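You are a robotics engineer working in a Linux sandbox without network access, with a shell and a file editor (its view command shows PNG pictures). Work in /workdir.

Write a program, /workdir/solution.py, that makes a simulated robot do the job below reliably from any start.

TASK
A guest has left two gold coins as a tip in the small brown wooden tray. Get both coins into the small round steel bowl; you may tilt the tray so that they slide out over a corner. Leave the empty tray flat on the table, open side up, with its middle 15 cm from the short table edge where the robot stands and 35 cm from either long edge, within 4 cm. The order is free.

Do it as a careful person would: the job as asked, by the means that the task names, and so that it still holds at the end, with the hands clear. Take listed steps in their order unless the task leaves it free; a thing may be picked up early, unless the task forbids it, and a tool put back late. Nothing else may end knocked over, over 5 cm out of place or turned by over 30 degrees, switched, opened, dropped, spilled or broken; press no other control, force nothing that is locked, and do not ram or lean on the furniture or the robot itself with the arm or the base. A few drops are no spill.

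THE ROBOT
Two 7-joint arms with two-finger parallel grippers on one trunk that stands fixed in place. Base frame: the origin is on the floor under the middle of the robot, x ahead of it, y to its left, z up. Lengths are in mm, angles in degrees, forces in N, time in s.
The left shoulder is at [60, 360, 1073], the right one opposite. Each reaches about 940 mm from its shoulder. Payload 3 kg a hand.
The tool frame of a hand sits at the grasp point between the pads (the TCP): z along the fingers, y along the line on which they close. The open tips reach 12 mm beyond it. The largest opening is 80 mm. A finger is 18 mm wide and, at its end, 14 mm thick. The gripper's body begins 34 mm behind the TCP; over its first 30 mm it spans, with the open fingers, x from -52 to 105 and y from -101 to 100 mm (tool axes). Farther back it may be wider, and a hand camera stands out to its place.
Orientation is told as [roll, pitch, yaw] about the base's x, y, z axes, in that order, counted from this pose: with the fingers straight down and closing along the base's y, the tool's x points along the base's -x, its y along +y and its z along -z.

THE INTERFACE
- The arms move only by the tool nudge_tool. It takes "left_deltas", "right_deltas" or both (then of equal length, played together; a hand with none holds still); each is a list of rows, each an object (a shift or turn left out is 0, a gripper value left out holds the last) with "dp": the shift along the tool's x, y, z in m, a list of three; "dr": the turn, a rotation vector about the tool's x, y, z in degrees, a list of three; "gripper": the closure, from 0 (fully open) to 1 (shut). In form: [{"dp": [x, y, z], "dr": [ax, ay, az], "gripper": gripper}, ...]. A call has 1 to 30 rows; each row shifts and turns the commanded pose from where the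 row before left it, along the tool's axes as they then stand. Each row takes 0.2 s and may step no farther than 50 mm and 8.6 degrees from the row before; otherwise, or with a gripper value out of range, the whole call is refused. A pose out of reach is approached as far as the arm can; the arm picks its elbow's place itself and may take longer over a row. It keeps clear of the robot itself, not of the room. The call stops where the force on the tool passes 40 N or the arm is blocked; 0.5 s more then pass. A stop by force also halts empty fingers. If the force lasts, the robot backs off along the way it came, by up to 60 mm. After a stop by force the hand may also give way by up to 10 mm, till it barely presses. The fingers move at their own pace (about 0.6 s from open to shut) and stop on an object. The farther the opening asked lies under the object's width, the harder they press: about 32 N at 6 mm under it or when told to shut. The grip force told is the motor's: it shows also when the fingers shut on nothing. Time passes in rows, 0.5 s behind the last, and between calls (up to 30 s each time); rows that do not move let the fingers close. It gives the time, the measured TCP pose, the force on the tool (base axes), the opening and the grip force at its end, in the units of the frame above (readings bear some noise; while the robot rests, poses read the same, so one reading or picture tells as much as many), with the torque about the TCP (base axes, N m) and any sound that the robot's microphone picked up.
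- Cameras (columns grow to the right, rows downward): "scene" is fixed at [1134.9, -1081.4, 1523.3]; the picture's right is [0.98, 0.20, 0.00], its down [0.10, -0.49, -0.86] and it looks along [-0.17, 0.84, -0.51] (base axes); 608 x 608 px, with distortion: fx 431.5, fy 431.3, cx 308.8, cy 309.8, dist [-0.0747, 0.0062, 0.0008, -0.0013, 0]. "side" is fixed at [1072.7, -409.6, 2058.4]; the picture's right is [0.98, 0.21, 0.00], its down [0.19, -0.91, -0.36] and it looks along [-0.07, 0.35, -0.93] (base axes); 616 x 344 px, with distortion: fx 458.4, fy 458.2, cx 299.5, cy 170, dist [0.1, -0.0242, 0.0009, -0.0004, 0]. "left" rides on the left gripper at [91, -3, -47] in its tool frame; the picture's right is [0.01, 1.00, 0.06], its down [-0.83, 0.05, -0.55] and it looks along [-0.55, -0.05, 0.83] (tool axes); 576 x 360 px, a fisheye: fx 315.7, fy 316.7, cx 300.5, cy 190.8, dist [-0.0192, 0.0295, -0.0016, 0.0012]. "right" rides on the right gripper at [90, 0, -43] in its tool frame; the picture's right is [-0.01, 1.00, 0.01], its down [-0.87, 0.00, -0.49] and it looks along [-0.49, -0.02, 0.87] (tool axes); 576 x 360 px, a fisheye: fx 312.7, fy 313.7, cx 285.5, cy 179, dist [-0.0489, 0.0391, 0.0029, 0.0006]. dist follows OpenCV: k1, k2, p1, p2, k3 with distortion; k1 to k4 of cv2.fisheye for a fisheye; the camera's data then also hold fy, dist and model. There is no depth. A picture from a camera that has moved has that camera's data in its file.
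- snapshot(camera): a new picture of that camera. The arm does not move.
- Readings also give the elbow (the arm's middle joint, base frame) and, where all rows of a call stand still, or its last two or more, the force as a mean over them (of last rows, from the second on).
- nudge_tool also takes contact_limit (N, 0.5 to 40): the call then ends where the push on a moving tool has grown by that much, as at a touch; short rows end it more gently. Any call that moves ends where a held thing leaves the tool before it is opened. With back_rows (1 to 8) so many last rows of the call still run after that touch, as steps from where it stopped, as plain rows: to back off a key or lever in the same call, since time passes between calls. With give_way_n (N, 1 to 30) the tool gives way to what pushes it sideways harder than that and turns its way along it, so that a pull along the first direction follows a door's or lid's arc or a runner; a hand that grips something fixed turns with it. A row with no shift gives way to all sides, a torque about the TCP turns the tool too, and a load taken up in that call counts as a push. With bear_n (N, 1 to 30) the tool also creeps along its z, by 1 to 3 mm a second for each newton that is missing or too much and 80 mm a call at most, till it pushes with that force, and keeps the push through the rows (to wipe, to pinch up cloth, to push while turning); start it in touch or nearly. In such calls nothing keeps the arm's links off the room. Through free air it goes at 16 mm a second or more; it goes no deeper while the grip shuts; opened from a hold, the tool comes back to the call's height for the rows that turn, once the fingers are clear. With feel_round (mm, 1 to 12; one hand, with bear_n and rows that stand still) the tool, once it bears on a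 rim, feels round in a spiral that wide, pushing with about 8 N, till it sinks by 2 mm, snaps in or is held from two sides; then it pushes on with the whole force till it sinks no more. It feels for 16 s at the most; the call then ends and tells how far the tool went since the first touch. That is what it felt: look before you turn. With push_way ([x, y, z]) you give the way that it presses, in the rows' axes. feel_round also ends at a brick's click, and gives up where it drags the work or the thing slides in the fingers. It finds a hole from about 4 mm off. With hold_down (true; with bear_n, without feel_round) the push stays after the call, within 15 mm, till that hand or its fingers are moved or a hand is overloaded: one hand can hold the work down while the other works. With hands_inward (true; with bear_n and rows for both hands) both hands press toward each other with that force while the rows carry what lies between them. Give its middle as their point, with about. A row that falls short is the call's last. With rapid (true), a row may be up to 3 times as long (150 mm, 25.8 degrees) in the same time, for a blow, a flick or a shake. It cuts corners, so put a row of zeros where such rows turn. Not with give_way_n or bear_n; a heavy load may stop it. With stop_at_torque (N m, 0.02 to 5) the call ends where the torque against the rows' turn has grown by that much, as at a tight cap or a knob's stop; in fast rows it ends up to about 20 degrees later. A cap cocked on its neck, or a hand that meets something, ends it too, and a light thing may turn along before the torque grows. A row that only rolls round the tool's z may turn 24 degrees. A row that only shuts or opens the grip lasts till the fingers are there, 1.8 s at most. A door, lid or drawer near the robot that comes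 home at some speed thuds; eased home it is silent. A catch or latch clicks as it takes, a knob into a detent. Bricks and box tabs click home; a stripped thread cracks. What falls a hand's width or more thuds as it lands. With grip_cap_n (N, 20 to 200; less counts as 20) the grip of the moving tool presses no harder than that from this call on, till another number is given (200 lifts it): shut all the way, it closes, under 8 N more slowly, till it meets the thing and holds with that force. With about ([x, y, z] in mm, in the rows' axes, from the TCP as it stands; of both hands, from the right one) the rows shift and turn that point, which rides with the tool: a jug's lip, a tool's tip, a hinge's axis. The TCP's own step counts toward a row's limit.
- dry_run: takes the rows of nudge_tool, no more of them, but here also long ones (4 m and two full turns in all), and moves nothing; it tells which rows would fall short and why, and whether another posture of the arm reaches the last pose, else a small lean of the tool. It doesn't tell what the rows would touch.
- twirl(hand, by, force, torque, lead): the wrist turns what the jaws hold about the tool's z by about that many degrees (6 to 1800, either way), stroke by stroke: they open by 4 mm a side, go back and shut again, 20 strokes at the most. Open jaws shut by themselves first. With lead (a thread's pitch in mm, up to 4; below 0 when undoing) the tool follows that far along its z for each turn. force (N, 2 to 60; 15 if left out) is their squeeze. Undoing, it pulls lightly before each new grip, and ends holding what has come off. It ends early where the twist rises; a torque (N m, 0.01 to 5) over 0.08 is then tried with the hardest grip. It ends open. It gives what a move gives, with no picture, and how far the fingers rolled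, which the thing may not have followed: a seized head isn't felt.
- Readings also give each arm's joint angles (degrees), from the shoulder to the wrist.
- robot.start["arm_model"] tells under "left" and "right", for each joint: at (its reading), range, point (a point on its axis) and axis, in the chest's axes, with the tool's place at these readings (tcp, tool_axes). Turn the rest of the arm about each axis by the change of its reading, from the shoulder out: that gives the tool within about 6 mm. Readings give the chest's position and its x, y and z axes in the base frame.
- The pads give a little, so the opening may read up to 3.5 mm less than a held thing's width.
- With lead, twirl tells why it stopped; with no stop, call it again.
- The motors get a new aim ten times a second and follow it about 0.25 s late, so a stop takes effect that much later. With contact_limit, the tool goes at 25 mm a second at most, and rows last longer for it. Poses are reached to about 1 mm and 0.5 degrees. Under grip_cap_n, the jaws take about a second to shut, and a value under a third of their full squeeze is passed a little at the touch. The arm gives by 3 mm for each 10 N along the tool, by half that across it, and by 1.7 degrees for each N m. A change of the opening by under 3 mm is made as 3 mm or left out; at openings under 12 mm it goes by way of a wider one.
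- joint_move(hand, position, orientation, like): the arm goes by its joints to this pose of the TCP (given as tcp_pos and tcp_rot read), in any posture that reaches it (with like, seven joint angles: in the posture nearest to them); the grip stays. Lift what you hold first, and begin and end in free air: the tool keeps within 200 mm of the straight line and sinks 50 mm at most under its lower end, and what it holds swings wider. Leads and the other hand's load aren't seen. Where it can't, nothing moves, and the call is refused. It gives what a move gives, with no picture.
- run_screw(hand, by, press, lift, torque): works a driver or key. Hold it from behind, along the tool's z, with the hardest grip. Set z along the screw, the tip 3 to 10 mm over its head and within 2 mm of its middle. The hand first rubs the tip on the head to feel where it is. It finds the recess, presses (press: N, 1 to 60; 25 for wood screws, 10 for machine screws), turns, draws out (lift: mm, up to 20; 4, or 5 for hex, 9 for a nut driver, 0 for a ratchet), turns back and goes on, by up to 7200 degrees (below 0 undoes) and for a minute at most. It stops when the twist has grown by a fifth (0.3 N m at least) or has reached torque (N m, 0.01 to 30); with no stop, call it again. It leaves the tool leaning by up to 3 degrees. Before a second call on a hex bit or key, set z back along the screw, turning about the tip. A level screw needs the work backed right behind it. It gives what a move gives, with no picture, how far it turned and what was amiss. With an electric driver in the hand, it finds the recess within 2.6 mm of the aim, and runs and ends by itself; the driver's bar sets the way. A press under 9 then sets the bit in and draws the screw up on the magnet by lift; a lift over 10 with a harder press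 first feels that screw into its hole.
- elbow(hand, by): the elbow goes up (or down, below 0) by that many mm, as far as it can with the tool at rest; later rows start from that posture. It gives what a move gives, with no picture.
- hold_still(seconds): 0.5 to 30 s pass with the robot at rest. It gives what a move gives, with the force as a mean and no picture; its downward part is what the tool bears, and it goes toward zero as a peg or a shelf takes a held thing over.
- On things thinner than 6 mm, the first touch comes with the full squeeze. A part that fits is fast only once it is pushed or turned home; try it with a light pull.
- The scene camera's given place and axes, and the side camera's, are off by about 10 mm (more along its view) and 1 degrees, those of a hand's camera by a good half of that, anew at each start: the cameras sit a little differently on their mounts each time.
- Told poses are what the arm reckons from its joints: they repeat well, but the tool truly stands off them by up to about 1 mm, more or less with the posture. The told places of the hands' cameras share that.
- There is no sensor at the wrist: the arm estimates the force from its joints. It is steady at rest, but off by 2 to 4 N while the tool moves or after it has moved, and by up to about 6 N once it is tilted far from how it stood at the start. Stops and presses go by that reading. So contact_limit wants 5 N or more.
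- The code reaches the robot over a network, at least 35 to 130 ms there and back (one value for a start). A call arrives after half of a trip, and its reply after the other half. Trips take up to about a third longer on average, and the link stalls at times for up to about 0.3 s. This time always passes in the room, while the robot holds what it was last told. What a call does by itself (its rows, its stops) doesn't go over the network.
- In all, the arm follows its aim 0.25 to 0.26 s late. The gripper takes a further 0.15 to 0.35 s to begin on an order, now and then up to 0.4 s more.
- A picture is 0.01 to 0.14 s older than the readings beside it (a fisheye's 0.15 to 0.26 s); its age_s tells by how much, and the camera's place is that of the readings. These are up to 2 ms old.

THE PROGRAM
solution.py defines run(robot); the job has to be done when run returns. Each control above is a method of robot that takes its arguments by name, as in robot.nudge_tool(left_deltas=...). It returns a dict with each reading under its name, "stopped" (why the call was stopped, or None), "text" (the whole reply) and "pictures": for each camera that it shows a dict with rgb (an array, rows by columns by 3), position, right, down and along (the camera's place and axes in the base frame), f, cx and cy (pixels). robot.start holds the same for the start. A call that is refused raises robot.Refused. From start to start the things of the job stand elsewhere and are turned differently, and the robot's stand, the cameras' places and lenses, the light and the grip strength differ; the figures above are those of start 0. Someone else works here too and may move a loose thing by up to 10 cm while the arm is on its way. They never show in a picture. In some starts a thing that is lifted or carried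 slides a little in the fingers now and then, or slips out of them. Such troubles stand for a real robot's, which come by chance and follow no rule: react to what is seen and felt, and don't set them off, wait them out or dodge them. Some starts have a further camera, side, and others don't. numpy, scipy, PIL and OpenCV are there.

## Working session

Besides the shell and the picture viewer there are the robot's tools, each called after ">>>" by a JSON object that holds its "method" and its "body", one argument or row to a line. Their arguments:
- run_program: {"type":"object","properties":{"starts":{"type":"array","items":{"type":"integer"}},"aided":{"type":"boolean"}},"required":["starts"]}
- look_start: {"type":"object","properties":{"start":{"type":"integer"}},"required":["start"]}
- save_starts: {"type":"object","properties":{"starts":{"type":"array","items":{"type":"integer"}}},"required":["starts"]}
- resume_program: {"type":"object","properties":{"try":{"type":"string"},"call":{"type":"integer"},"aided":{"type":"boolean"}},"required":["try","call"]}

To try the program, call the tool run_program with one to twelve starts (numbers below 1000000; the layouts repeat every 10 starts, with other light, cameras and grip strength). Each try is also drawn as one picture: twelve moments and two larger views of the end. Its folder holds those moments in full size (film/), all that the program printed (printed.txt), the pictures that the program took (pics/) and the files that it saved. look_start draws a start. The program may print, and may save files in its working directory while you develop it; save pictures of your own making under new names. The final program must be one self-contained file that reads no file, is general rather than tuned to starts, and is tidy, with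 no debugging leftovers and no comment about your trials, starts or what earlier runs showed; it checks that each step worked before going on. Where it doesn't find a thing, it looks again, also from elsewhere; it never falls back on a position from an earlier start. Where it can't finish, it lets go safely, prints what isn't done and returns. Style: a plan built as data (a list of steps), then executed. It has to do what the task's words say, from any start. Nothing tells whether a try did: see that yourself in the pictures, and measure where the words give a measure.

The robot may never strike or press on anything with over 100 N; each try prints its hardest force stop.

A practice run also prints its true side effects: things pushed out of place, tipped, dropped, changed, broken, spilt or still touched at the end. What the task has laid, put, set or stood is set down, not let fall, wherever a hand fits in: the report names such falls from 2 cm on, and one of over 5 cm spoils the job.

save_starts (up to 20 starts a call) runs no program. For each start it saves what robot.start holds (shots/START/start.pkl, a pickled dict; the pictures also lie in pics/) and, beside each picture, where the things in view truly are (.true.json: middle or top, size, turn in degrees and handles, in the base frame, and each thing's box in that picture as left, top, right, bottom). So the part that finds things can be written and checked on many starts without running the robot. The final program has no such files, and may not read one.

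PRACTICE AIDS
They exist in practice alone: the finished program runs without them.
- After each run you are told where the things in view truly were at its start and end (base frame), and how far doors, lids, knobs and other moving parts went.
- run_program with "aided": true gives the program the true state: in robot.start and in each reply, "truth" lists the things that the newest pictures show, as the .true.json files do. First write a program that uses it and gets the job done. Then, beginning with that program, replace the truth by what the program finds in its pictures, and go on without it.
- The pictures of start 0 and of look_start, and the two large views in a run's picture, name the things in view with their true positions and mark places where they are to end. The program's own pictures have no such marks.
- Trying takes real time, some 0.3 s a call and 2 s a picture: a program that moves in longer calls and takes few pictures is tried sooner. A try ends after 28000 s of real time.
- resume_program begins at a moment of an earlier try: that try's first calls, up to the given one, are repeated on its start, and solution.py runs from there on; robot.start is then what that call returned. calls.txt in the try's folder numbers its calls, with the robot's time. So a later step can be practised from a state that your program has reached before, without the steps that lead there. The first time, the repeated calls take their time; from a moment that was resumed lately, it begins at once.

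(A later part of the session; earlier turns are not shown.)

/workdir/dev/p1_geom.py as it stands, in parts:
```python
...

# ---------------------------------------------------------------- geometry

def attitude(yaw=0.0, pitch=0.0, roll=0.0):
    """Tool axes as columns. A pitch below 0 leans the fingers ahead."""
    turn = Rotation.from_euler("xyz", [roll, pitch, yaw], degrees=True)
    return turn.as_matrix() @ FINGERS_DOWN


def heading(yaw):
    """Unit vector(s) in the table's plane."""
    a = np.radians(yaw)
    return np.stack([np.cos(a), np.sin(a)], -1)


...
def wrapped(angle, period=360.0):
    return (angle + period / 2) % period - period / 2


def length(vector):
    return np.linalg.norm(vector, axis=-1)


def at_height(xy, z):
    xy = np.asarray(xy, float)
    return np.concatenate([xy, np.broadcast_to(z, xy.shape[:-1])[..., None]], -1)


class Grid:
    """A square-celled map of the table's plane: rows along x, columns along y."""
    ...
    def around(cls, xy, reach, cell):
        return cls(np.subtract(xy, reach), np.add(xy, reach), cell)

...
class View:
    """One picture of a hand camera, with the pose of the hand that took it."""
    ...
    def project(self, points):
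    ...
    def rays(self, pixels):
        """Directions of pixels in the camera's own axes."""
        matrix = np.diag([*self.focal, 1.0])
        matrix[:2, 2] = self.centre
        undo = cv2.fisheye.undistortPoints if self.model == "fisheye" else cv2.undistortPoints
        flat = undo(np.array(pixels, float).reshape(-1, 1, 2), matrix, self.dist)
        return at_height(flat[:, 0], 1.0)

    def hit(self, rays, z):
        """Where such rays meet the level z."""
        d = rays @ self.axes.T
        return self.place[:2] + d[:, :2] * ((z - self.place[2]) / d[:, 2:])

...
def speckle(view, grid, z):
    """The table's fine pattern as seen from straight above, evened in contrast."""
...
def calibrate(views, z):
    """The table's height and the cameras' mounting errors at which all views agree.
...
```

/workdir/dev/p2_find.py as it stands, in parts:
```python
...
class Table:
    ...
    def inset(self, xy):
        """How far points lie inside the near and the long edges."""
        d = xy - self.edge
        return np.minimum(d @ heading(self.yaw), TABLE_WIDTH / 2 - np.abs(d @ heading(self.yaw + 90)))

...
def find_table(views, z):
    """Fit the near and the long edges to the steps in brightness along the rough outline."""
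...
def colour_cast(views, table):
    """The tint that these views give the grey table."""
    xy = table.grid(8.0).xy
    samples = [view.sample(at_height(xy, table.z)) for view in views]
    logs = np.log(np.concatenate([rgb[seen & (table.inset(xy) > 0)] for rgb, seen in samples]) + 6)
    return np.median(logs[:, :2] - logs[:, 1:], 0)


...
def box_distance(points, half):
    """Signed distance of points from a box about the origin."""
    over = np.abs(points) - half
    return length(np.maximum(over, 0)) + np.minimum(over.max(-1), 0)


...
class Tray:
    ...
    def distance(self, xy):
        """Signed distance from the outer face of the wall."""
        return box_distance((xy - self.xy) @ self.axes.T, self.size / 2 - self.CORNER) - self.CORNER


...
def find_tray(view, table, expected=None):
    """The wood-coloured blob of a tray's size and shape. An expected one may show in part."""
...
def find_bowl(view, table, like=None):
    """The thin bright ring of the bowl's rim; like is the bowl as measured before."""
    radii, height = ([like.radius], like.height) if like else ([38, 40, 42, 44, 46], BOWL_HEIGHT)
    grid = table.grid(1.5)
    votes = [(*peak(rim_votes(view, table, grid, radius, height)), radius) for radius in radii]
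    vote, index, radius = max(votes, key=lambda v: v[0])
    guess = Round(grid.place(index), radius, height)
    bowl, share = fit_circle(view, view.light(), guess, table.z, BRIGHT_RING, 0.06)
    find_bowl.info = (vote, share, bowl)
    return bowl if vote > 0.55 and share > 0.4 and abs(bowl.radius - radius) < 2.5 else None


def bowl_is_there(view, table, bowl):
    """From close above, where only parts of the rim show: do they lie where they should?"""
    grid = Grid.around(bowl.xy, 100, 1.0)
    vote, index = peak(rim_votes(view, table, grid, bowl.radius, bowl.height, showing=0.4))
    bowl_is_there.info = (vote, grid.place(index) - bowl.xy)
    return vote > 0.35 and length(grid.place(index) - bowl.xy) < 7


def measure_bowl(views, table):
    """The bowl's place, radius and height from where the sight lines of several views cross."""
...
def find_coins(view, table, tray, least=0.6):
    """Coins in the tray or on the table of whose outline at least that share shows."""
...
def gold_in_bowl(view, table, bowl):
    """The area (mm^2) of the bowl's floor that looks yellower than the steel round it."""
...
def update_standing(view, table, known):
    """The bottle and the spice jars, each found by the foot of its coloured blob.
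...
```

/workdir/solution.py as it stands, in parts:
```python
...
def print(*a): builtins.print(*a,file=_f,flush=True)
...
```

```bash
cd /workdir/dev; python3 - <<'E'
s=open('p2_find.py').read()
s=s.replace('vote > 0.55 and share > 0.4 and abs','vote + share > 0.85 and abs')
s=s.replace('Grid.around(bowl.xy, 100, 1.0)','Grid.around(bowl.xy, 40, 1.0)').replace('return vote > 0.35 and length','return vote > 0.3 and length')
g=open('p1_geom.py').read()
head='''"""Move two coins from the tip tray into the steel bowl, and leave the tray at its place.

The hand cameras are calibrated on the table's speckle. The tray is carried to
its place by a wall, just over the table. Then each coin is pinched by its edge
and let go low in the bowl. Lengths are in mm and angles in degrees. A pose is
[x, y, z, yaw, pitch] of the TCP in the base frame.
"""
import itertools
from dataclasses import dataclass
from typing import Callable

import cv2
import numpy as np
from scipy import ndimage
from scipy.optimize import least_squares
from scipy.spatial.transform import Rotation

# The task, and the rough sizes by which its things are recognised.
GOAL_FROM_EDGE = 150.0
TABLE_WIDTH = 700.0
TABLE_HEIGHTS = (750.0, 700.0, 800.0)       # first guesses; the height is measured
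BOWL_HEIGHT = 37.0
COIN_RADIUS = 13.5
COIN_THICKNESS = 2.0

# The hands.
HANDS = ("left", "right")
SIDE = {"left": 1, "right": -1}
OTHER = {"left": "right", "right": "left"}
UP = np.array([0.0, 0.0, 1.0])
FINGERS_DOWN = np.diag([-1.0, 1.0, -1.0])
TIP = 12.0                                  # how far the fingertips reach beyond the TCP
WIDE_OPEN = 80.0
HAND_BOXES = (((0, 0, -73), (52, 103, 39)),     # body, camera and wrist:
              ((60, 0, -65), (48, 32, 31)),     # middle and half size in the tool's axes
              ((0, 0, -200), (60, 60, 90)))

# Motion.
FAST, CARRY, GENTLE, CREEP = 40.0, 20.0, 4.0, 1.2       # mm a row
TURN = 8.0                                  # degrees a row
TOUCH = 7.0                                 # N
HOVER = 62.0                                # TCP over the table: the tips clear tray and bowl
OVER_ALL = 270.0                            # TCP over the table: the tips clear the bottle
TRAY_GRIP, TRAY_LIFT = 20.0, 12.0           # TCP over the table; tray over the table
TRAY_OPENING = 22.0
RELEASE = 20.0                              # tips over the table: lower down, they jam in the bowl
IMPOSSIBLE = 1000.0

# Poses of the left hand, z counted from the chest; the right hand's are mirrored.
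SURVEYS = (((560, 170, -23, 40, 25), (560, 280, -23, -50, 10),
            (520, 170, -63, -10, -12), (480, 200, 47, 0, 15)),
           ((620, 180, 20, 20, 15), (520, 340, 0, -35, 0),
            (600, 160, -40, -20, 5), (440, 220, 90, 0, 5)))
PARK = (470, 370, 10, -35, -10)

# Ways to look at a spot: slant from the vertical, direction of view, camera's height.
WAYS_TO_LOOK = ((30, 0, 200), (28, 0, 330), (28, -60, 220), (28, 50, 220), (8, 0, 230))


'''
open('main.py','w').write(head+g[g.index('# ------'):]+'\n\n'+s[s.index('#---\n')+5:])
E
cat >> main.py <<'E'


# ---------------------------------------------------------------- the arms

class Failed(Exception):
    """A step didn't work, but may if it is tried again."""


class Hopeless(Failed):
    """A step didn't work, and trying again won't help."""


def axes_of(poses):
    return Rotation.from_euler("yz", poses[:, [4, 3]], degrees=True).as_matrix() @ FINGERS_DOWN


def tip_poses(xy, z, yaw, pitch):
    """Poses that put the point between the fingertips at xy and z."""
    poses = np.column_stack([at_height(np.broadcast_to(xy, (len(yaw), 2)), z), yaw, pitch])
    poses[:, :3] -= TIP * axes_of(poses)[:, :, 2]
    return poses


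def with_z(pose, z):
    return np.array([*pose[:2], z, *pose[3:]])


def combinations(*choices):
    return np.array(list(itertools.product(*choices)), float).T


def shortfall(value, wanted):
    return np.maximum(wanted - value, 0)


class Arms:
    """Straight moves, the grippers, and the latest readings."""

    def __init__(self, robot):
        self.robot, self.readings = robot, robot.start
        self.chest = np.array(robot.start["chest position"], float)
        self.model = robot.start["arm_model"]

    def pose(self, hand):
        _, pitch, yaw = self.readings[f"{hand}_tcp_rot"]
        return np.array([*self.readings[f"{hand}_tcp_pos"], yaw, pitch], float)

    def tool(self, hand):
        return self.pose(hand)[:3], attitude(*self.readings[f"{hand}_tcp_rot"][::-1])

    def opening(self, hand):
        return self.readings[f"{hand}_gripper_width"]

    def mirrored(self, hand, pose):
        return np.multiply(pose, [1, SIDE[hand], 1, SIDE[hand], 1]) + [*self.chest, 0, 0]

    def posture(self, hand, poses):
        """For each pose: the wrist's place, the reach to spare, and the hand's twist on the arm."""
        model = self.model[hand]
        shoulder, elbow, wrist = self.chest + np.array(model["point"])[[0, 3, 4]]
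        link = wrist - self.chest - model["tcp"]
        back = abs(link @ model["axis"][6])
        aside = np.sqrt(link @ link - back ** 2)
        along = axes_of(poses)[:, :, 2]
        flange = poses[:, :3] - back * along
        inward = np.cross(along, np.cross(shoulder - flange, along))
        wrists = flange + aside * inward / length(inward)[:, None]
        spare = length(elbow - shoulder) + length(wrist - elbow) - length(wrists - shoulder)
        x, y = (poses[:, :2] - shoulder[:2]).T
        return wrists, spare, np.abs(poses[:, 3] - np.degrees(np.arctan2(y, x)))

    def play(self, rows, **limits):
        """Play each hand's rows. Returns why the robot stopped early, or None."""
        for first in range(0, max(map(len, rows.values())), 30):
            deltas = {f"{hand}_deltas": own[first:first + 30] for hand, own in rows.items()}
            self.readings = self.robot.nudge_tool(**deltas, **limits)
            if self.readings["stopped"]:
                break
        return self.readings["stopped"]

    def line(self, targets, step, opening=None):
        """Rows that take the hands straight to their targets and let them settle."""
        spans = np.array([target - self.pose(hand) for hand, target in targets.items()])
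        count = int(max(length(spans[:, :3]).max() / step, length(spans[:, 3:]).max() / TURN)) + 1
        grip = {} if opening is None else {"gripper": float(1 - opening / WIDE_OPEN)}
        rows = {}
        for hand, target in targets.items():
            poses = np.linspace(self.pose(hand), target, count + 1)
            axes = [self.tool(hand)[1], *axes_of(poses[1:])]
            rows[hand] = [{"dp": (a.T @ shift / 1000).tolist(),
                           "dr": Rotation.from_matrix(a.T @ b).as_rotvec(degrees=True).tolist(), **grip}
                          for shift, a, b in zip(np.diff(poses[:, :3], axis=0), axes, axes[1:])] + [{}]
        return rows

    def go(self, targets, step=FAST, opening=None):
        for _ in range(2):
            stopped = self.play(self.line(targets, step, opening))
            if stopped:
                raise Failed(stopped)
            if all(length(target - self.pose(hand)) < 4 for hand, target in targets.items()):
                return
        raise Failed("the arm fell short of its pose")

    def lower(self, hand, pose, step):
        """Go to a pose below, but stop at a touch. Returns whether there was one."""
        return bool(self.play(self.line({hand: pose}, step), contact_limit=TOUCH))

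    def grip(self, hand, opening):
        """Returns the opening at which the fingers came to rest."""
        self.play({hand: [{"gripper": float(1 - opening / WIDE_OPEN)}, {}, {}]})
        return self.opening(hand)


# ---------------------------------------------------------------- what is known, and choices from it

class Scene:
    """The table and the things on it as last seen, and the choice of poses and paths among them."""

    def __init__(self, arms, table, tray, bowl):
        self.arms, self.table, self.tray, self.bowl = arms, table, tray, bowl
        self.standing = []

    @property
    def goal(self):
        return self.table.edge + GOAL_FROM_EDGE * heading(self.table.yaw)

    def update(self, view):
        """Take in a view. Returns whether it shows the tray and whether the bowl."""
        tray, bowl = find_tray(view, self.table), find_bowl(view, self.table, self.bowl)
        self.tray, self.bowl = tray or self.tray, bowl or self.bowl
        self.standing = update_standing(view, self.table, self.standing)
        return {"tray": bool(tray), "bowl": bool(bowl)}

    def loose_coins(self, view, least=0.6):
        """The coins that a view shows outside the bowl."""
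        def in_bowl(coin):
            ray = view.rays(view.project(at_height(coin.xy, self.table.z + coin.height)))
            return length(view.hit(ray, self.table.z + self.bowl.height)[0] - self.bowl.xy) < self.bowl.radius

        return [coin for coin in find_coins(view, self.table, self.tray, least) if not in_bowl(coin)]

    def spheres(self):
        """The standing things, each as a stack of spheres: (middles, radius)."""
        for thing in self.standing:
            levels = self.table.z + np.linspace(20, thing.height - 20, 8)
            yield at_height(np.tile(thing.xy, (8, 1)), levels), thing.radius

    def hand_room(self, hand, poses, load=None):
        """The gap between the hand and the standing things; load is a held tray, seen from the hand."""
        room = np.full(len(poses), 200.0)
        wrists, axes = self.arms.posture(hand, poses)[0], axes_of(poses)
        for middles, radius in self.spheres():
            local = (middles - poses[:, None, :3]) @ axes
            gaps = [box_distance(local - middle, half) for middle, half in HAND_BOXES]
            gaps.append(length(middles - wrists[:, None]) - 75)
            room = np.minimum(room, np.min(gaps, (0, 2)) - radius)
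        for thing in [self.bowl, *self.standing] if load else []:
            d = thing.xy - poses[:, :2]
            local = np.column_stack([np.sum(d * heading(poses[:, 3] + turn), 1) for turn in (0, 90)])
            room = np.minimum(room, load.distance(local) - thing.radius)
        return room

    def finger_room(self, poses, opening, coins=None):
        """The gap round the open fingers down on the table; with coins, also to those and the tray's wall."""
        def footprint(thickness):
            x, y, side = combinations(np.linspace(-9, 9, 5), np.linspace(0, thickness, 5), (-1, 1))
            tips = np.column_stack([x, side * (opening / 2 + y), np.full(len(x), TIP)])
            return (poses[:, None, :3] + tips @ axes_of(poses).transpose(0, 2, 1))[..., :2]

        low, high = footprint(15), footprint(24)
        gaps = [length(high - thing.xy) - thing.radius for thing in [self.bowl, *self.standing]]
        if coins is not None:
            gaps += [length(low - coin.xy) - coin.radius for coin in coins]
            gaps.append(np.abs(self.tray.distance(low) + Tray.WALL / 2) - Tray.WALL / 2)
        return np.min(gaps, (0, 2))

    def awkwardness(self, hand, poses):
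        """A cost that is low for easy poses, and IMPOSSIBLE or more for those that won't do."""
        _, spare, twist = self.arms.posture(hand, poses)
        room = self.hand_room(hand, poses)
        cost = 1.5 * shortfall(spare, 20) + shortfall(room, 25) + 0.05 * twist + 0.5 * np.abs(poses[:, 4])
        return cost + IMPOSSIBLE * ((spare < 8) | (room < 0) | (twist > 105))

    def best(self, hand, poses, cost):
        cost = cost + self.awkwardness(hand, poses)
        return cost.min(), poses[cost.argmin()]

    def viewpoint(self, hand, xy, way, view):
        """(cost, pose) to look at a spot in about that way; view is any earlier one of this hand."""
        tcp, axes = view.tool
        mount, axis = (view.place - tcp) @ axes, view.axes[:, 2] @ axes
        more, turn, higher, pitch = combinations((-6, 0, 6, 12, 20), range(-60, 61, 15), (0, 60, 140), (-10, 0, 10, 20))
        slant, yaw, height = way[0] + more, self.table.yaw + way[1] + turn, way[2] + higher
        eyes = at_height(xy - heading(yaw) * (height * np.tan(np.radians(slant)))[:, None], self.table.z + height)
        poses = np.column_stack([eyes, yaw, pitch])
        poses[:, :3] -= axes_of(poses) @ mount
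        off_centre = np.abs(slant + pitch - np.degrees(np.arccos(axis[2])))
        cost = 2 * np.abs(more) + 0.25 * np.abs(turn) + 0.15 * higher + 0.05 * off_centre ** 2
        sight = np.linspace(at_height(xy, self.table.z), eyes, 12)
        for middles, radius in self.spheres():
            cost += 40 * (length(sight[:, :, None] - middles).min((0, 2)) < radius + 10)
        return self.best(hand, poses, cost)

    def tray_place(self):
        """Where the tray should lie: on the goal, or shifted and turned as far as other things need."""
        shift, way, turn = combinations((0, 8, 16, 24, 31), range(0, 360, 20), range(-90, 91, 10))
        trays = [Tray(self.goal + s * heading(w), self.tray.yaw + t, self.tray.size) for s, w, t in zip(shift, way, turn)]
        things = [self.bowl, *self.standing]
        middles, radii = np.array([t.xy for t in things]), np.array([t.radius for t in things])
        room = np.array([np.min(tray.distance(middles) - radii) for tray in trays])
        k = np.argmin(0.04 * shift ** 2 + 0.1 * np.abs(turn) + shortfall(room, 18) + 20 * shortfall(room, 3))
        if room[k] < -3:
            raise Failed("something stands where the tray should lie")
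        return trays[k]

    def tray_grip(self, hand, place):
        """(cost, pose to take the tray by a wall, pose in which it then lies at place)."""
        tray = self.tray
        wall, side, shift, flip = combinations((0, 1), (-1, 1), (0, -0.25, 0.25, -0.5, 0.5), (-180, 0, 180))
        spots = np.where(wall[:, None], np.column_stack([shift, side]), np.column_stack([side, shift]))
        spots = spots * (tray.size - Tray.WALL) / 2
        ends = [tip_poses(t.xy + spots @ t.axes, self.table.z + TRAY_GRIP - TIP,
                          t.yaw + 90 * (1 - wall) + flip, np.zeros(len(wall))) for t in (tray, place)]
        cost = 8 * (1 - wall) + 20 * np.abs(shift) + 0.01 * -SIDE[hand] * ends[0][:, 1]
        for poses in ends:
            room = self.finger_room(poses, TRAY_OPENING)
            cost += self.awkwardness(hand, poses) + shortfall(room, 20) + IMPOSSIBLE * (room < 2)
        k = cost.argmin()
        return cost[k], ends[0][k], ends[1][k]

    def pinch(self, hand, coin, coins):
        """(cost, pose) with the open fingertips down on both sides of a coin."""
        yaw, pitch, shift = combinations(np.arange(-150, 151, 5), (0, -5, -10), (0, -3, 3))
        ahead = shift + 5 * (pitch < 0)         # leaning fingers pinch with their lower corners
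        poses = tip_poses(coin.xy + heading(yaw) * ahead[:, None],
                          self.table.z + coin.height - COIN_THICKNESS, yaw, pitch)
        room = self.finger_room(poses, pinch_opening(coin), [c for c in coins if c is not coin])
        cost = 6 * shortfall(room, 6) + IMPOSSIBLE * (room < 0.5) + 4 * np.abs(shift) + 2 * np.abs(pitch)
        return self.best(hand, poses, cost)

    def release(self, hand):
        """(cost, pose) with the fingertips in the middle of the bowl."""
        yaw, pitch = combinations(np.arange(-150, 151, 5), np.arange(0, -25, -2))
        return self.best(hand, tip_poses(self.bowl.xy, self.table.z + RELEASE, yaw, pitch), 0)

    def route(self, hand, target, stay_low=False, load=None):
        """The waypoints of the shortest path that keeps clear: straight, by one corner, or over all."""
        start = self.arms.pose(hand)
        ends = np.array([start, target])
        wanted = np.minimum(self.hand_room(hand, ends, load) - 1, 15)

        def cost(path):
            corners = np.array([start, *path])
            poses = np.linspace(corners[:-1], corners[1:], 24).reshape(-1, 5)
            eased = wanted + 0.25 * length(poses[:, None, :2] - ends[:, :2])
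            tight = shortfall(self.hand_room(hand, poses, load), np.minimum(eased.min(1), 15))
            short = shortfall(self.arms.posture(hand, poses)[1], 4)
            return length(np.diff(corners[:, :3], axis=0)).sum() / 50 + (tight + short).max() * IMPOSSIBLE / 12

        if cost([target]) < 30:
            return [target]
        spots = Grid(self.table.edge - (0, 360), self.table.edge + (420, 360), 60).xy.reshape(-1, 2)
        paths = [[np.array([*xy, max(start[2], target[2]), *end[3:]]), target]
                 for xy in spots[self.table.inset(spots) > 55] for end in ends]
        if not stay_low:
            paths.append([with_z(end, max(end[2], self.table.z + OVER_ALL)) for end in ends] + [target])
        path = min(paths, key=cost)
        if cost(path) > IMPOSSIBLE:
            raise Failed("there is no clear path")
        return path


def pinch_opening(coin):
    return 2 * coin.radius + 9


# ---------------------------------------------------------------- the steps

class Job:
    """The actions of the plan. Each checks its own result and raises Failed if it isn't there."""

    def __init__(self, robot):
        self.robot, self.arms, self.scene = robot, Arms(robot), None
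        self.mount_errors = {hand: np.zeros(6) for hand in HANDS}
        self.casts = {hand: np.zeros(2) for hand in HANDS}
        self.surveys = itertools.cycle(SURVEYS)
        self.latest = {hand: self.view(hand, robot.start) for hand in HANDS}
        self.survey_views = list(self.latest.values())
        self.working = None         # the hand that is out over the table
        self.unload = None          # how to set down what it holds
        self.dropped_at = []        # where coins were last known to be before they were lost
        self.doubted = []           # places where a last look has missed a thing once

    # Looking.

    def view(self, hand, reply):
        view = View(hand, reply["pictures"][hand], self.arms.tool(hand),
                    self.arms.opening(hand), self.mount_errors[hand])
        view.cast = self.casts[hand]
        return view

    def snap(self, hand):
        self.latest[hand] = self.view(hand, self.robot.snapshot(camera=hand))
        return self.latest[hand]

    def sweep(self):
        """Views of the whole table from both hands; other ones than the last time."""
        if self.working:
            self.park(self.working)
        self.working = None
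        views = []
        for pose in next(self.surveys):
            self.arms.go({hand: self.arms.mirrored(hand, pose) for hand in HANDS}, opening=WIDE_OPEN)
            views += [self.snap(hand) for hand in HANDS]
        return views

    def survey(self):
        views = self.survey_views = self.survey_views[-8:] + self.sweep()
        found = next(filter(None, (calibrate(views, z) for z in TABLE_HEIGHTS)), None)
        table = found and find_table(views, found[0])
        if not table:
            raise Failed("the table wasn't found")
        self.mount_errors = found[1]
        self.casts = {hand: colour_cast([v for v in views if v.hand == hand], table) for hand in HANDS}
        for view in views:
            view.cast = self.casts[view.hand]
        tray = next(filter(None, (find_tray(view, table) for view in reversed(views))), None)
        bowl = measure_bowl(views, table)
        if not tray or not bowl:
            raise Failed(f"the {'bowl' if tray else 'tray'} wasn't found")
        self.scene = Scene(self.arms, table, tray, bowl)
        for view in views:
            self.scene.standing = update_standing(view, table, self.scene.standing)

    def look(self, xy, way, prefer=None):
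        """Look at a spot with the hand that suits best. Returns the view and which things it shows."""
        options = {hand: self.scene.viewpoint(hand, xy, way, self.latest[hand]) for hand in HANDS}
        hand = min(HANDS, key=lambda h: options[h][0] + 40 * (h != (prefer or self.working)))
        if options[hand][0] < IMPOSSIBLE:
            self.travel(hand, options[hand][1], opening=WIDE_OPEN)
        view = self.snap(hand)
        return view, self.scene.update(view)

    def inspect(self, name, prefer=None):
        """A close view of the tray or the bowl, wherever it now is."""
        for _ in range(2):
            for way in WAYS_TO_LOOK:
                aim = getattr(self.scene, name).xy
                view, shows = self.look(aim, way, prefer)
                if length(getattr(self.scene, name).xy - aim) > 40:
                    view, shows = self.look(getattr(self.scene, name).xy, WAYS_TO_LOOK[0], prefer)
                if shows[name]:
                    return view
            for view in self.sweep():
                self.scene.update(view)
        raise Hopeless(f"the {name} is no longer to be seen")

    def confirm(self, there, name, xy):
        """After a last look before going down. What was found again at the same place is trusted."""
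        if not there and all(length(xy - place) > 4 for place in self.doubted):
            self.doubted.append(xy)
            raise Failed(f"the {name} doesn't show where it was")

    # Moving.

    def rise(self, hand):
        pose = self.arms.pose(hand)
        if pose[2] < self.scene.table.z + HOVER - 4:
            self.arms.go({hand: with_z(pose, self.scene.table.z + HOVER)}, CARRY / 2)

    def park(self, hand):
        self.rise(hand)
        for pose in self.scene.route(hand, self.arms.mirrored(hand, PARK)):
            self.arms.go({hand: pose}, opening=WIDE_OPEN)

    def travel(self, hand, target, opening):
        """Take an empty hand to a pose, with the other one out of its way."""
        if self.working != hand:
            self.park(OTHER[hand])
            self.working = hand
        self.rise(hand)
        for pose in self.scene.route(hand, target):
            self.arms.go({hand: pose}, opening=opening)

    def let_go(self):
        """Set down whatever is held, and lift the hand clear."""
        if self.unload:
            self.unload()
            self.unload = None
        if self.working:
            self.rise(self.working)

    def clear_hands(self):
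        self.let_go()
        if self.working:
            self.park(self.working)

    # The tray.

    def place_tray(self):
        scene = self.scene
        nearer = "left" if scene.tray.xy[1] > 0 else "right"
        for carried in (False, True):
            self.inspect("tray", self.working or nearer)
            miss = length(scene.tray.xy - scene.goal)
            if miss < 18:
                return
            place = scene.tray_place()
            if miss < min(length(place.xy - scene.goal) + 12, 36):
                return
            if carried:
                raise Failed(f"the tray lies {miss:.0f} mm from its place")
            self.carry_tray(place)

    def carry_tray(self, place):
        arms, scene, tray = self.arms, self.scene, self.scene.tray
        (cost, take, leave), hand = min(((scene.tray_grip(h, place), h) for h in HANDS), key=lambda o: o[0][0])
        if cost >= IMPOSSIBLE:
            raise Failed("no hand can take the tray to its place")
        self.travel(hand, with_z(take, scene.table.z + HOVER), TRAY_OPENING)
        seen = find_tray(self.snap(hand), scene.table, expected=tray)
        self.confirm(seen and length(seen.xy - tray.xy) < 7 and abs(wrapped(seen.yaw - tray.yaw, 180)) < 5,
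                     "tray", tray.xy)
        if arms.lower(hand, take, GENTLE):
            raise Failed("the fingers met something above the tray's wall")

        def set_down():
            arms.lower(hand, with_z(arms.pose(hand), take[2] - 1), CREEP)
            arms.grip(hand, TRAY_OPENING)

        self.unload = set_down
        if not 0.5 < arms.grip(hand, 0) < 2 * Tray.WALL:
            raise Failed("the fingers didn't close on the tray's wall")
        arms.go({hand: with_z(take, take[2] + TRAY_LIFT)}, GENTLE)
        load = Tray((tray.xy - take[:2]) @ heading([take[3], take[3] + 90]).T, tray.yaw - take[3], tray.size)
        bowl = scene.bowl
        for corner in scene.route(hand, with_z(leave, leave[2] + TRAY_LIFT), stay_low=True, load=load):
            legs = int(length(corner[:2] - arms.pose(hand)[:2]) / 130) + 1
            for pose in np.linspace(arms.pose(hand), corner, legs + 1)[1:]:
                scene.bowl = find_bowl(self.snap(OTHER[hand]), scene.table, bowl) or bowl
                if length(scene.bowl.xy - bowl.xy) > 10:
                    raise Failed("the bowl has moved")
                arms.go({hand: pose}, CARRY)
                if arms.opening(hand) < 0.5:
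                    raise Failed("the tray slipped out")
        self.let_go()

    # The coins.

    def coin_hand(self):
        return min(HANDS, key=lambda hand: self.scene.release(hand)[0] + 5 * (hand != self.working))

    def seek_coins(self):
        """Coins outside the bowl: where one was lost, in the tray, and at last all over the table."""
        scene, hand = self.scene, self.coin_hand()
        table = scene.table
        for way in WAYS_TO_LOOK:
            for spot in [*self.dropped_at[-2:], None]:
                view, _ = self.look(scene.tray.xy if spot is None else spot, way, hand)
                if coins := scene.loose_coins(view):
                    return coins
        for aside, ahead in itertools.product((220, 0, -220), (80, 250, 420)):
            spot = table.edge + ahead * heading(table.yaw) + aside * heading(table.yaw + 90)
            view, _ = self.look(spot, WAYS_TO_LOOK[0], hand)
            if coins := scene.loose_coins(view):
                return coins
        raise Hopeless("no further coin is to be seen outside the bowl")

    def choose_pinch(self, coins):
        """The coin and the hand that go best together, also for the way into the bowl."""
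        scene = self.scene
        onward = {hand: min(scene.release(hand)[0], IMPOSSIBLE / 2) + 5 * (hand != self.working) for hand in HANDS}
        options = [(scene.pinch(hand, coin, coins)[0], hand, coin) for hand in HANDS for coin in coins]
        cost, hand, coin = min(options, key=lambda o: o[0] + onward[o[1]])
        return hand, coin, cost < IMPOSSIBLE

    def touch_down(self, hand, pose):
        """Lower the fingertips onto the surface that they should meet in this pose."""
        arms = self.arms
        if not arms.lower(hand, with_z(pose, pose[2] + 5), GENTLE):
            for _ in range(2):
                touched = arms.lower(hand, with_z(pose, pose[2] - 8), CREEP)
                if arms.pose(hand)[2] < pose[2] + 1.5:
                    break
            if touched and arms.pose(hand)[2] < pose[2] + 3.5:
                arms.play({hand: [{"dp": [0.0, 0.0, 0.0008]}]})
                return
        raise Failed("the fingertips didn't touch where they should")

    def holds_coin(self, hand):
        return abs(self.arms.opening(hand) - 2 * COIN_RADIUS + 1.5) < 7

    def carry_coin(self, hand, target, step):
        for pose in self.scene.route(hand, target, stay_low=True):
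            self.arms.go({hand: pose}, step)
            if not self.holds_coin(hand):
                raise Failed("the coin slipped out")

    def take_coin(self, hand, coin, coins):
        arms, scene = self.arms, self.scene
        pose = scene.pinch(hand, coin, coins)[1]
        self.travel(hand, with_z(pose, scene.table.z + HOVER), pinch_opening(coin))
        near = [c for c in scene.loose_coins(self.snap(hand)) if length(c.xy - coin.xy) < 5]
        self.confirm(near, "coin", coin.xy)
        if near:
            pose[:2] += (near[0].xy - coin.xy) / 2
        self.touch_down(hand, pose)
        rest = arms.pose(hand)
        lifted = scene.table.z + scene.bowl.height + 6 + TIP
        if scene.tray.distance(coin.xy) > 0:
            rest = np.array([*scene.tray.xy, scene.table.z + Tray.WALL + TIP, wrapped(scene.tray.yaw, 180), 0])

        def put_in_tray():
            if self.holds_coin(hand):
                arms.go({hand: with_z(arms.pose(hand), lifted + 3)}, CARRY / 2)
                self.carry_coin(hand, with_z(rest, lifted), CARRY)
                arms.lower(hand, with_z(rest, rest[2] + 3), GENTLE)
            else:
                self.dropped_at.append(arms.pose(hand)[:2])
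            if arms.opening(hand) > 0.3:
                arms.grip(hand, arms.opening(hand) + 6)

        self.unload = put_in_tray
        arms.grip(hand, 0)
        if not self.holds_coin(hand):
            raise Failed("the fingers didn't close on the coin")
        self.carry_coin(hand, with_z(pose, lifted), CARRY / 2)

    def drop_in_bowl(self, hand):
        arms, scene = self.arms, self.scene
        cost, pose = scene.release(hand)
        if cost >= IMPOSSIBLE:
            raise Failed(f"the {hand} hand can't get into the bowl")
        dip = COIN_RADIUS * np.sin(np.radians(abs(pose[4])))
        self.carry_coin(hand, with_z(pose, pose[2] - RELEASE + scene.bowl.height + 6 + dip), CARRY)
        self.confirm(bowl_is_there(self.snap(hand), scene.table, scene.bowl), "bowl", scene.bowl.xy)
        arms.lower(hand, pose, GENTLE)
        if not self.holds_coin(hand):
            return
        if arms.pose(hand)[2] > pose[2] + 8:
            raise Failed("the fingers met the bowl's rim")
        arms.grip(hand, arms.opening(hand) + 6)
        arms.grip(hand, 14)                     # narrow, so that the bowl isn't lifted along
        if self.holds_coin(hand):
            raise Failed("the coin stayed between the fingers")

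    def transfer(self, coins):
        """Put one of these coins into the bowl."""
        hand, coin, possible = self.choose_pinch(coins)
        if not possible:
            raise Failed("the fingers don't fit round the coin")
        self.take_coin(hand, coin, coins)
        self.drop_in_bowl(hand)
        self.unload = None
        self.check_bowl()

    def check_bowl(self):
        scene = self.scene
        views = itertools.chain([self.inspect("bowl")], (self.look(scene.bowl.xy, way)[0] for way in WAYS_TO_LOOK[2:]))
        if not any(gold_in_bowl(view, scene.table, scene.bowl) > 150 for view in views):
            raise Failed("no coin shows in the bowl")

    def find_bowl_closely(self):
        self.inspect("bowl", self.coin_hand())

    def move_coin(self):
        self.transfer(self.seek_coins())

    def leave_no_coin(self):
        """Neither the last view round the bowl nor a new one of the tray may show a loose coin."""
        coins = self.scene.loose_coins(self.latest[self.working]) or self.scene.loose_coins(self.inspect("tray"))
        if coins:
            self.transfer(coins)
            raise Failed("a coin was still outside the bowl")


# ---------------------------------------------------------------- the plan

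@dataclass
class Step:
    aim: str
    action: Callable[[Job], None]
    tries: int
    vital: bool = False     # the steps after it make no sense without it


PLAN = [
    Step("find the table, the tray and the bowl", Job.survey, 3, vital=True),
    Step("lay the tray at its place", Job.place_tray, 7),
    Step("look at the bowl closely", Job.find_bowl_closely, 3, vital=True),
    Step("put the first coin into the bowl", Job.move_coin, 10),
    Step("put the second coin into the bowl", Job.move_coin, 10),
    Step("see that no coin is left outside", Job.leave_no_coin, 5),
    Step("lay the tray at its place", Job.place_tray, 4),
]
LAST_STEP = Step("take the hands clear", Job.clear_hands, 3)


def attempt(job, step):
    """Try a step until it works, each time from empty hands. Returns what was amiss, or None."""
    trouble = None
    for _ in range(step.tries):
        try:
            job.let_go()
            step.action(job)
            return None
        except (Failed, job.robot.Refused) as error:
            trouble = str(error)
            print(f"{step.aim}: {trouble}")
            if isinstance(error, Hopeless):
                break
    return trouble


def run(robot):
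    job = Job(robot)
    troubles = {step.aim: "not begun" for step in PLAN}
    try:
        for step in PLAN:
            troubles[step.aim] = attempt(job, step)
            if troubles[step.aim] and step.vital:
                break
    finally:
        troubles[LAST_STEP.aim] = attempt(job, LAST_STEP)
    undone = [f"Not done: {aim} ({trouble})." for aim, trouble in troubles.items() if trouble]
    print("\n".join(undone) or "Done: both coins are in the bowl, and the tray lies at its place.")
E
cat > footer.py <<'E'


_run = run
def run(robot):
    import pickle, sys, time, traceback
    np.set_printoptions(precision=1, suppress=True, linewidth=250)
    f = open('trace.txt', 'w'); log = []; th = {}; st = {'n': 0}
    def P(*a): print(*a, file=f, flush=True)
    def note(r):
        d = {}
        for t in r.get('truth') or []: d.setdefault(t['name'], []).append(t)
        for k, v in d.items():
            if k not in ('jar cap', 'spoon') and k in th and 'centre' in v[0] and len(v) == len(th[k]):
                for a, b in zip(v, th[k]):
                    if length(np.subtract(a['centre'], b['centre'])) > 2.5 or abs(a['tilt'] - b['tilt']) > 2: P('      >', k, a['centre'], a['yaw'], a['tilt'])
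            th[k] = v
    def who():
        return '/'.join(x.name for x in traceback.extract_stack()[-8:-2] if x.name not in ('run', 'attempt', 'play', '<module>', 'main', '_run'))[-50:]
    class Proxy:
        start = robot.start; Refused = robot.Refused
        def nudge_tool(s, **k):
            r = robot.nudge_tool(**k); st['n'] += 1
            for h in HANDS:
                if h + '_deltas' in k: P(st['n'], who(), h[0], r['clock'], r[h + '_tcp_pos'], r[h + '_tcp_rot'][1:], 'Fz', r[h + '_ft_force'][2], 'w', r[h + '_gripper_width'], (r['stopped'] or '')[:90], *[x for x in r['text'].split('\n') if 'sound' in x or 'heard' in x or 'thud' in x])
            note(r); return r
        def snapshot(s, **k):
            r = robot.snapshot(**k); st['n'] += 1; note(r); return r
    note(robot.start)
    oview, oupd = Job.view, Scene.update
    def view(s, hand, reply):
        v = oview(s, hand, reply); st['job'] = s
        log.append(dict(cam=hand, tag=who(), n=st['n'], pic=reply['pictures'][hand], pose={hand: v.tool}, opening=v.opening, truth=dict(th))); return v
    def upd(s, v):
        r = oupd(s, v); P('   see', len(log) - 1, r['tray'] and (s.tray.xy, round(s.tray.yaw), s.tray.size), r['bowl'] and s.bowl.xy, [(int(t.height), *t.xy.astype(int).tolist()) for t in s.standing]); return r
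    Job.view, Scene.update = view, upd
    if 'inject' in globals(): inject(P)
    t = time.process_time()
    try: _run(Proxy())
    finally:
        j = st['job']; Job.view, Scene.update = oview, oupd
        if j.scene:
            print('goal', j.scene.goal, 'z %.1f' % j.scene.table.z, 'cpu %.0f' % (time.process_time() - t), 'pics', len(log))
            pickle.dump(dict(log=log, err=j.mount_errors, casts=j.casts, table=(j.scene.table.edge, j.scene.table.yaw, j.scene.table.z)), open('log2.pkl', 'wb'))
E
cat > build.sh <<'E'
#!/bin/bash
# build.sh [dev [inject.py]]
cd /workdir/dev
grep -v -E '^\s*\w+\.info( =|\.append)' main.py > ../solution.py
if [ "$1" = dev ]; then cat footer.py $2 >> ../solution.py; fi
python3 -m py_compile ../solution.py && wc -l ../solution.py
E
chmod +x build.sh; ./build.sh dev
```

```text
1276 ../solution.py
```

>>> {"method": "run_program", "body": {
  "starts": [9,2,4],
  "aided": true
}}

```text
start 9: the program ran to its end; ended at 243 s after 165 calls; force stops 0; side effects: none; picture: runs/005_start9/film.png
truly, at the start (base frame, mm): coin middle [714.0, -122.0, 746.0], turned 0.0 degrees; small steel bowl middle [800.0, -12.0, 759.0], turned 108.0 degrees; coin middle [765.0, -122.0, 746.0], turned 0.0 degrees; bill tray middle [739.0, -122.0, 752.0], turned 0.0 degrees; first aisle table top [1069.0, 68.0, 741.0], turned 0.0 degrees; nozzle cap middle [907.0, 40.0, 928.0], turned -28.0 degrees; jar cap middle [942.0, 153.0, 814.0], turned 50.0 degrees; ketchup bottle middle [907.0, 40.0, 821.0], turned -28.0 degrees; chilli flakes jar middle [942.0, 153.0, 772.0], turned 50.0 degrees
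truly, at the end (base frame, mm): coin middle [671.0, 31.0, 754.0], turned -27.0 degrees; small steel bowl middle [800.0, -12.0, 759.0], turned 108.0 degrees; coin middle [800.0, -12.0, 746.0], turned -20.0 degrees; bill tray middle [613.0, 77.0, 752.0], turned 3.0 degrees; first aisle table top [1069.0, 68.0, 741.0], turned 0.0 degrees
put the first coin into the bowl: stopped in row 6 (right hand): the held thing left the tool; the commanded pose is now the measured one
put the second coin into the bowl: stopped in row 8 (right hand): the held thing left the tool; the commanded pose is now the measured one
put the second coin into the bowl: the coin doesn't show where it was
put the second coin into the bowl: the fingers didn't close on the coin
put the second coin into the bowl: the coin doesn't show where it was
put the second coin into the bowl: the fingers didn't close on the coin
put the second coin into the bowl: no further coin is to be seen outside the bowl
Not done: put the second coin into the bowl (no further coin is to be seen outside the bowl).
goal [620.   67.8] z 739.8 cpu 33 pics 62

start 2: the program ran to its end; ended at 139 s after 91 calls; force stops 0; side effects: none; picture: runs/005_start2/film.png
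truly, at the start (base frame, mm): coin middle [718.0, -101.0, 747.0], turned 4.0 degrees; small steel bowl middle [793.0, 219.0, 760.0], turned -64.0 degrees; coin middle [769.0, -98.0, 747.0], turned 4.0 degrees; bill tray middle [743.0, -100.0, 753.0], turned 4.0 degrees; first aisle table top [1061.0, 111.0, 741.0], turned 4.0 degrees; nozzle cap middle [866.0, 45.0, 928.0], turned -14.0 degrees
truly, at the end (base frame, mm): coin middle [795.0, 217.0, 748.0], turned 34.0 degrees; small steel bowl middle [793.0, 218.0, 760.0], turned -64.0 degrees; coin middle [794.0, 218.0, 746.0], turned 18.0 degrees; bill tray middle [609.0, 79.0, 753.0], turned 3.0 degrees; first aisle table top [1061.0, 111.0, 741.0], turned 4.0 degrees
put the first coin into the bowl: the bowl doesn't show where it was
Done: both coins are in the bowl, and the tray lies at its place.
goal [611.6  81.3] z 743.2 cpu 15 pics 31

start 4: the program ran to its end; ended at 168 s after 111 calls; force stops 0; side effects: none; picture: runs/005_start4/film.png
truly, at the start (base frame, mm): coin middle [684.0, -218.0, 743.0], turned -5.0 degrees; small steel bowl middle [775.0, 75.0, 757.0], turned 67.0 degrees; coin middle [731.0, -223.0, 743.0], turned -5.0 degrees; bill tray middle [708.0, -221.0, 749.0], turned -5.0 degrees; first aisle table top [1053.0, -61.0, 738.0], turned -5.0 degrees; nozzle cap middle [884.0, 5.0, 925.0], turned -54.0 degrees; ketchup bottle middle [884.0, 5.0, 818.0], turned -54.0 degrees; jar cap middle [957.0, -12.0, 812.0], turned 68.0 degrees; jar cap middle [892.0, -126.0, 812.0], turned 176.0 degrees
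truly, at the end (base frame, mm): coin middle [776.0, 74.0, 744.0], turned 24.0 degrees; small steel bowl middle [775.0, 75.0, 757.0], turned 67.0 degrees; coin middle [776.0, 74.0, 746.0], turned 20.0 degrees; bill tray middle [611.0, -18.0, 749.0], turned -6.0 degrees; first aisle table top [1053.0, -61.0, 738.0], turned -5.0 degrees
put the first coin into the bowl: the bowl doesn't show where it was
Done: both coins are in the bowl, and the tray lies at its place.
goal [606.5 -21.8] z 738.9 cpu 17 pics 42
```

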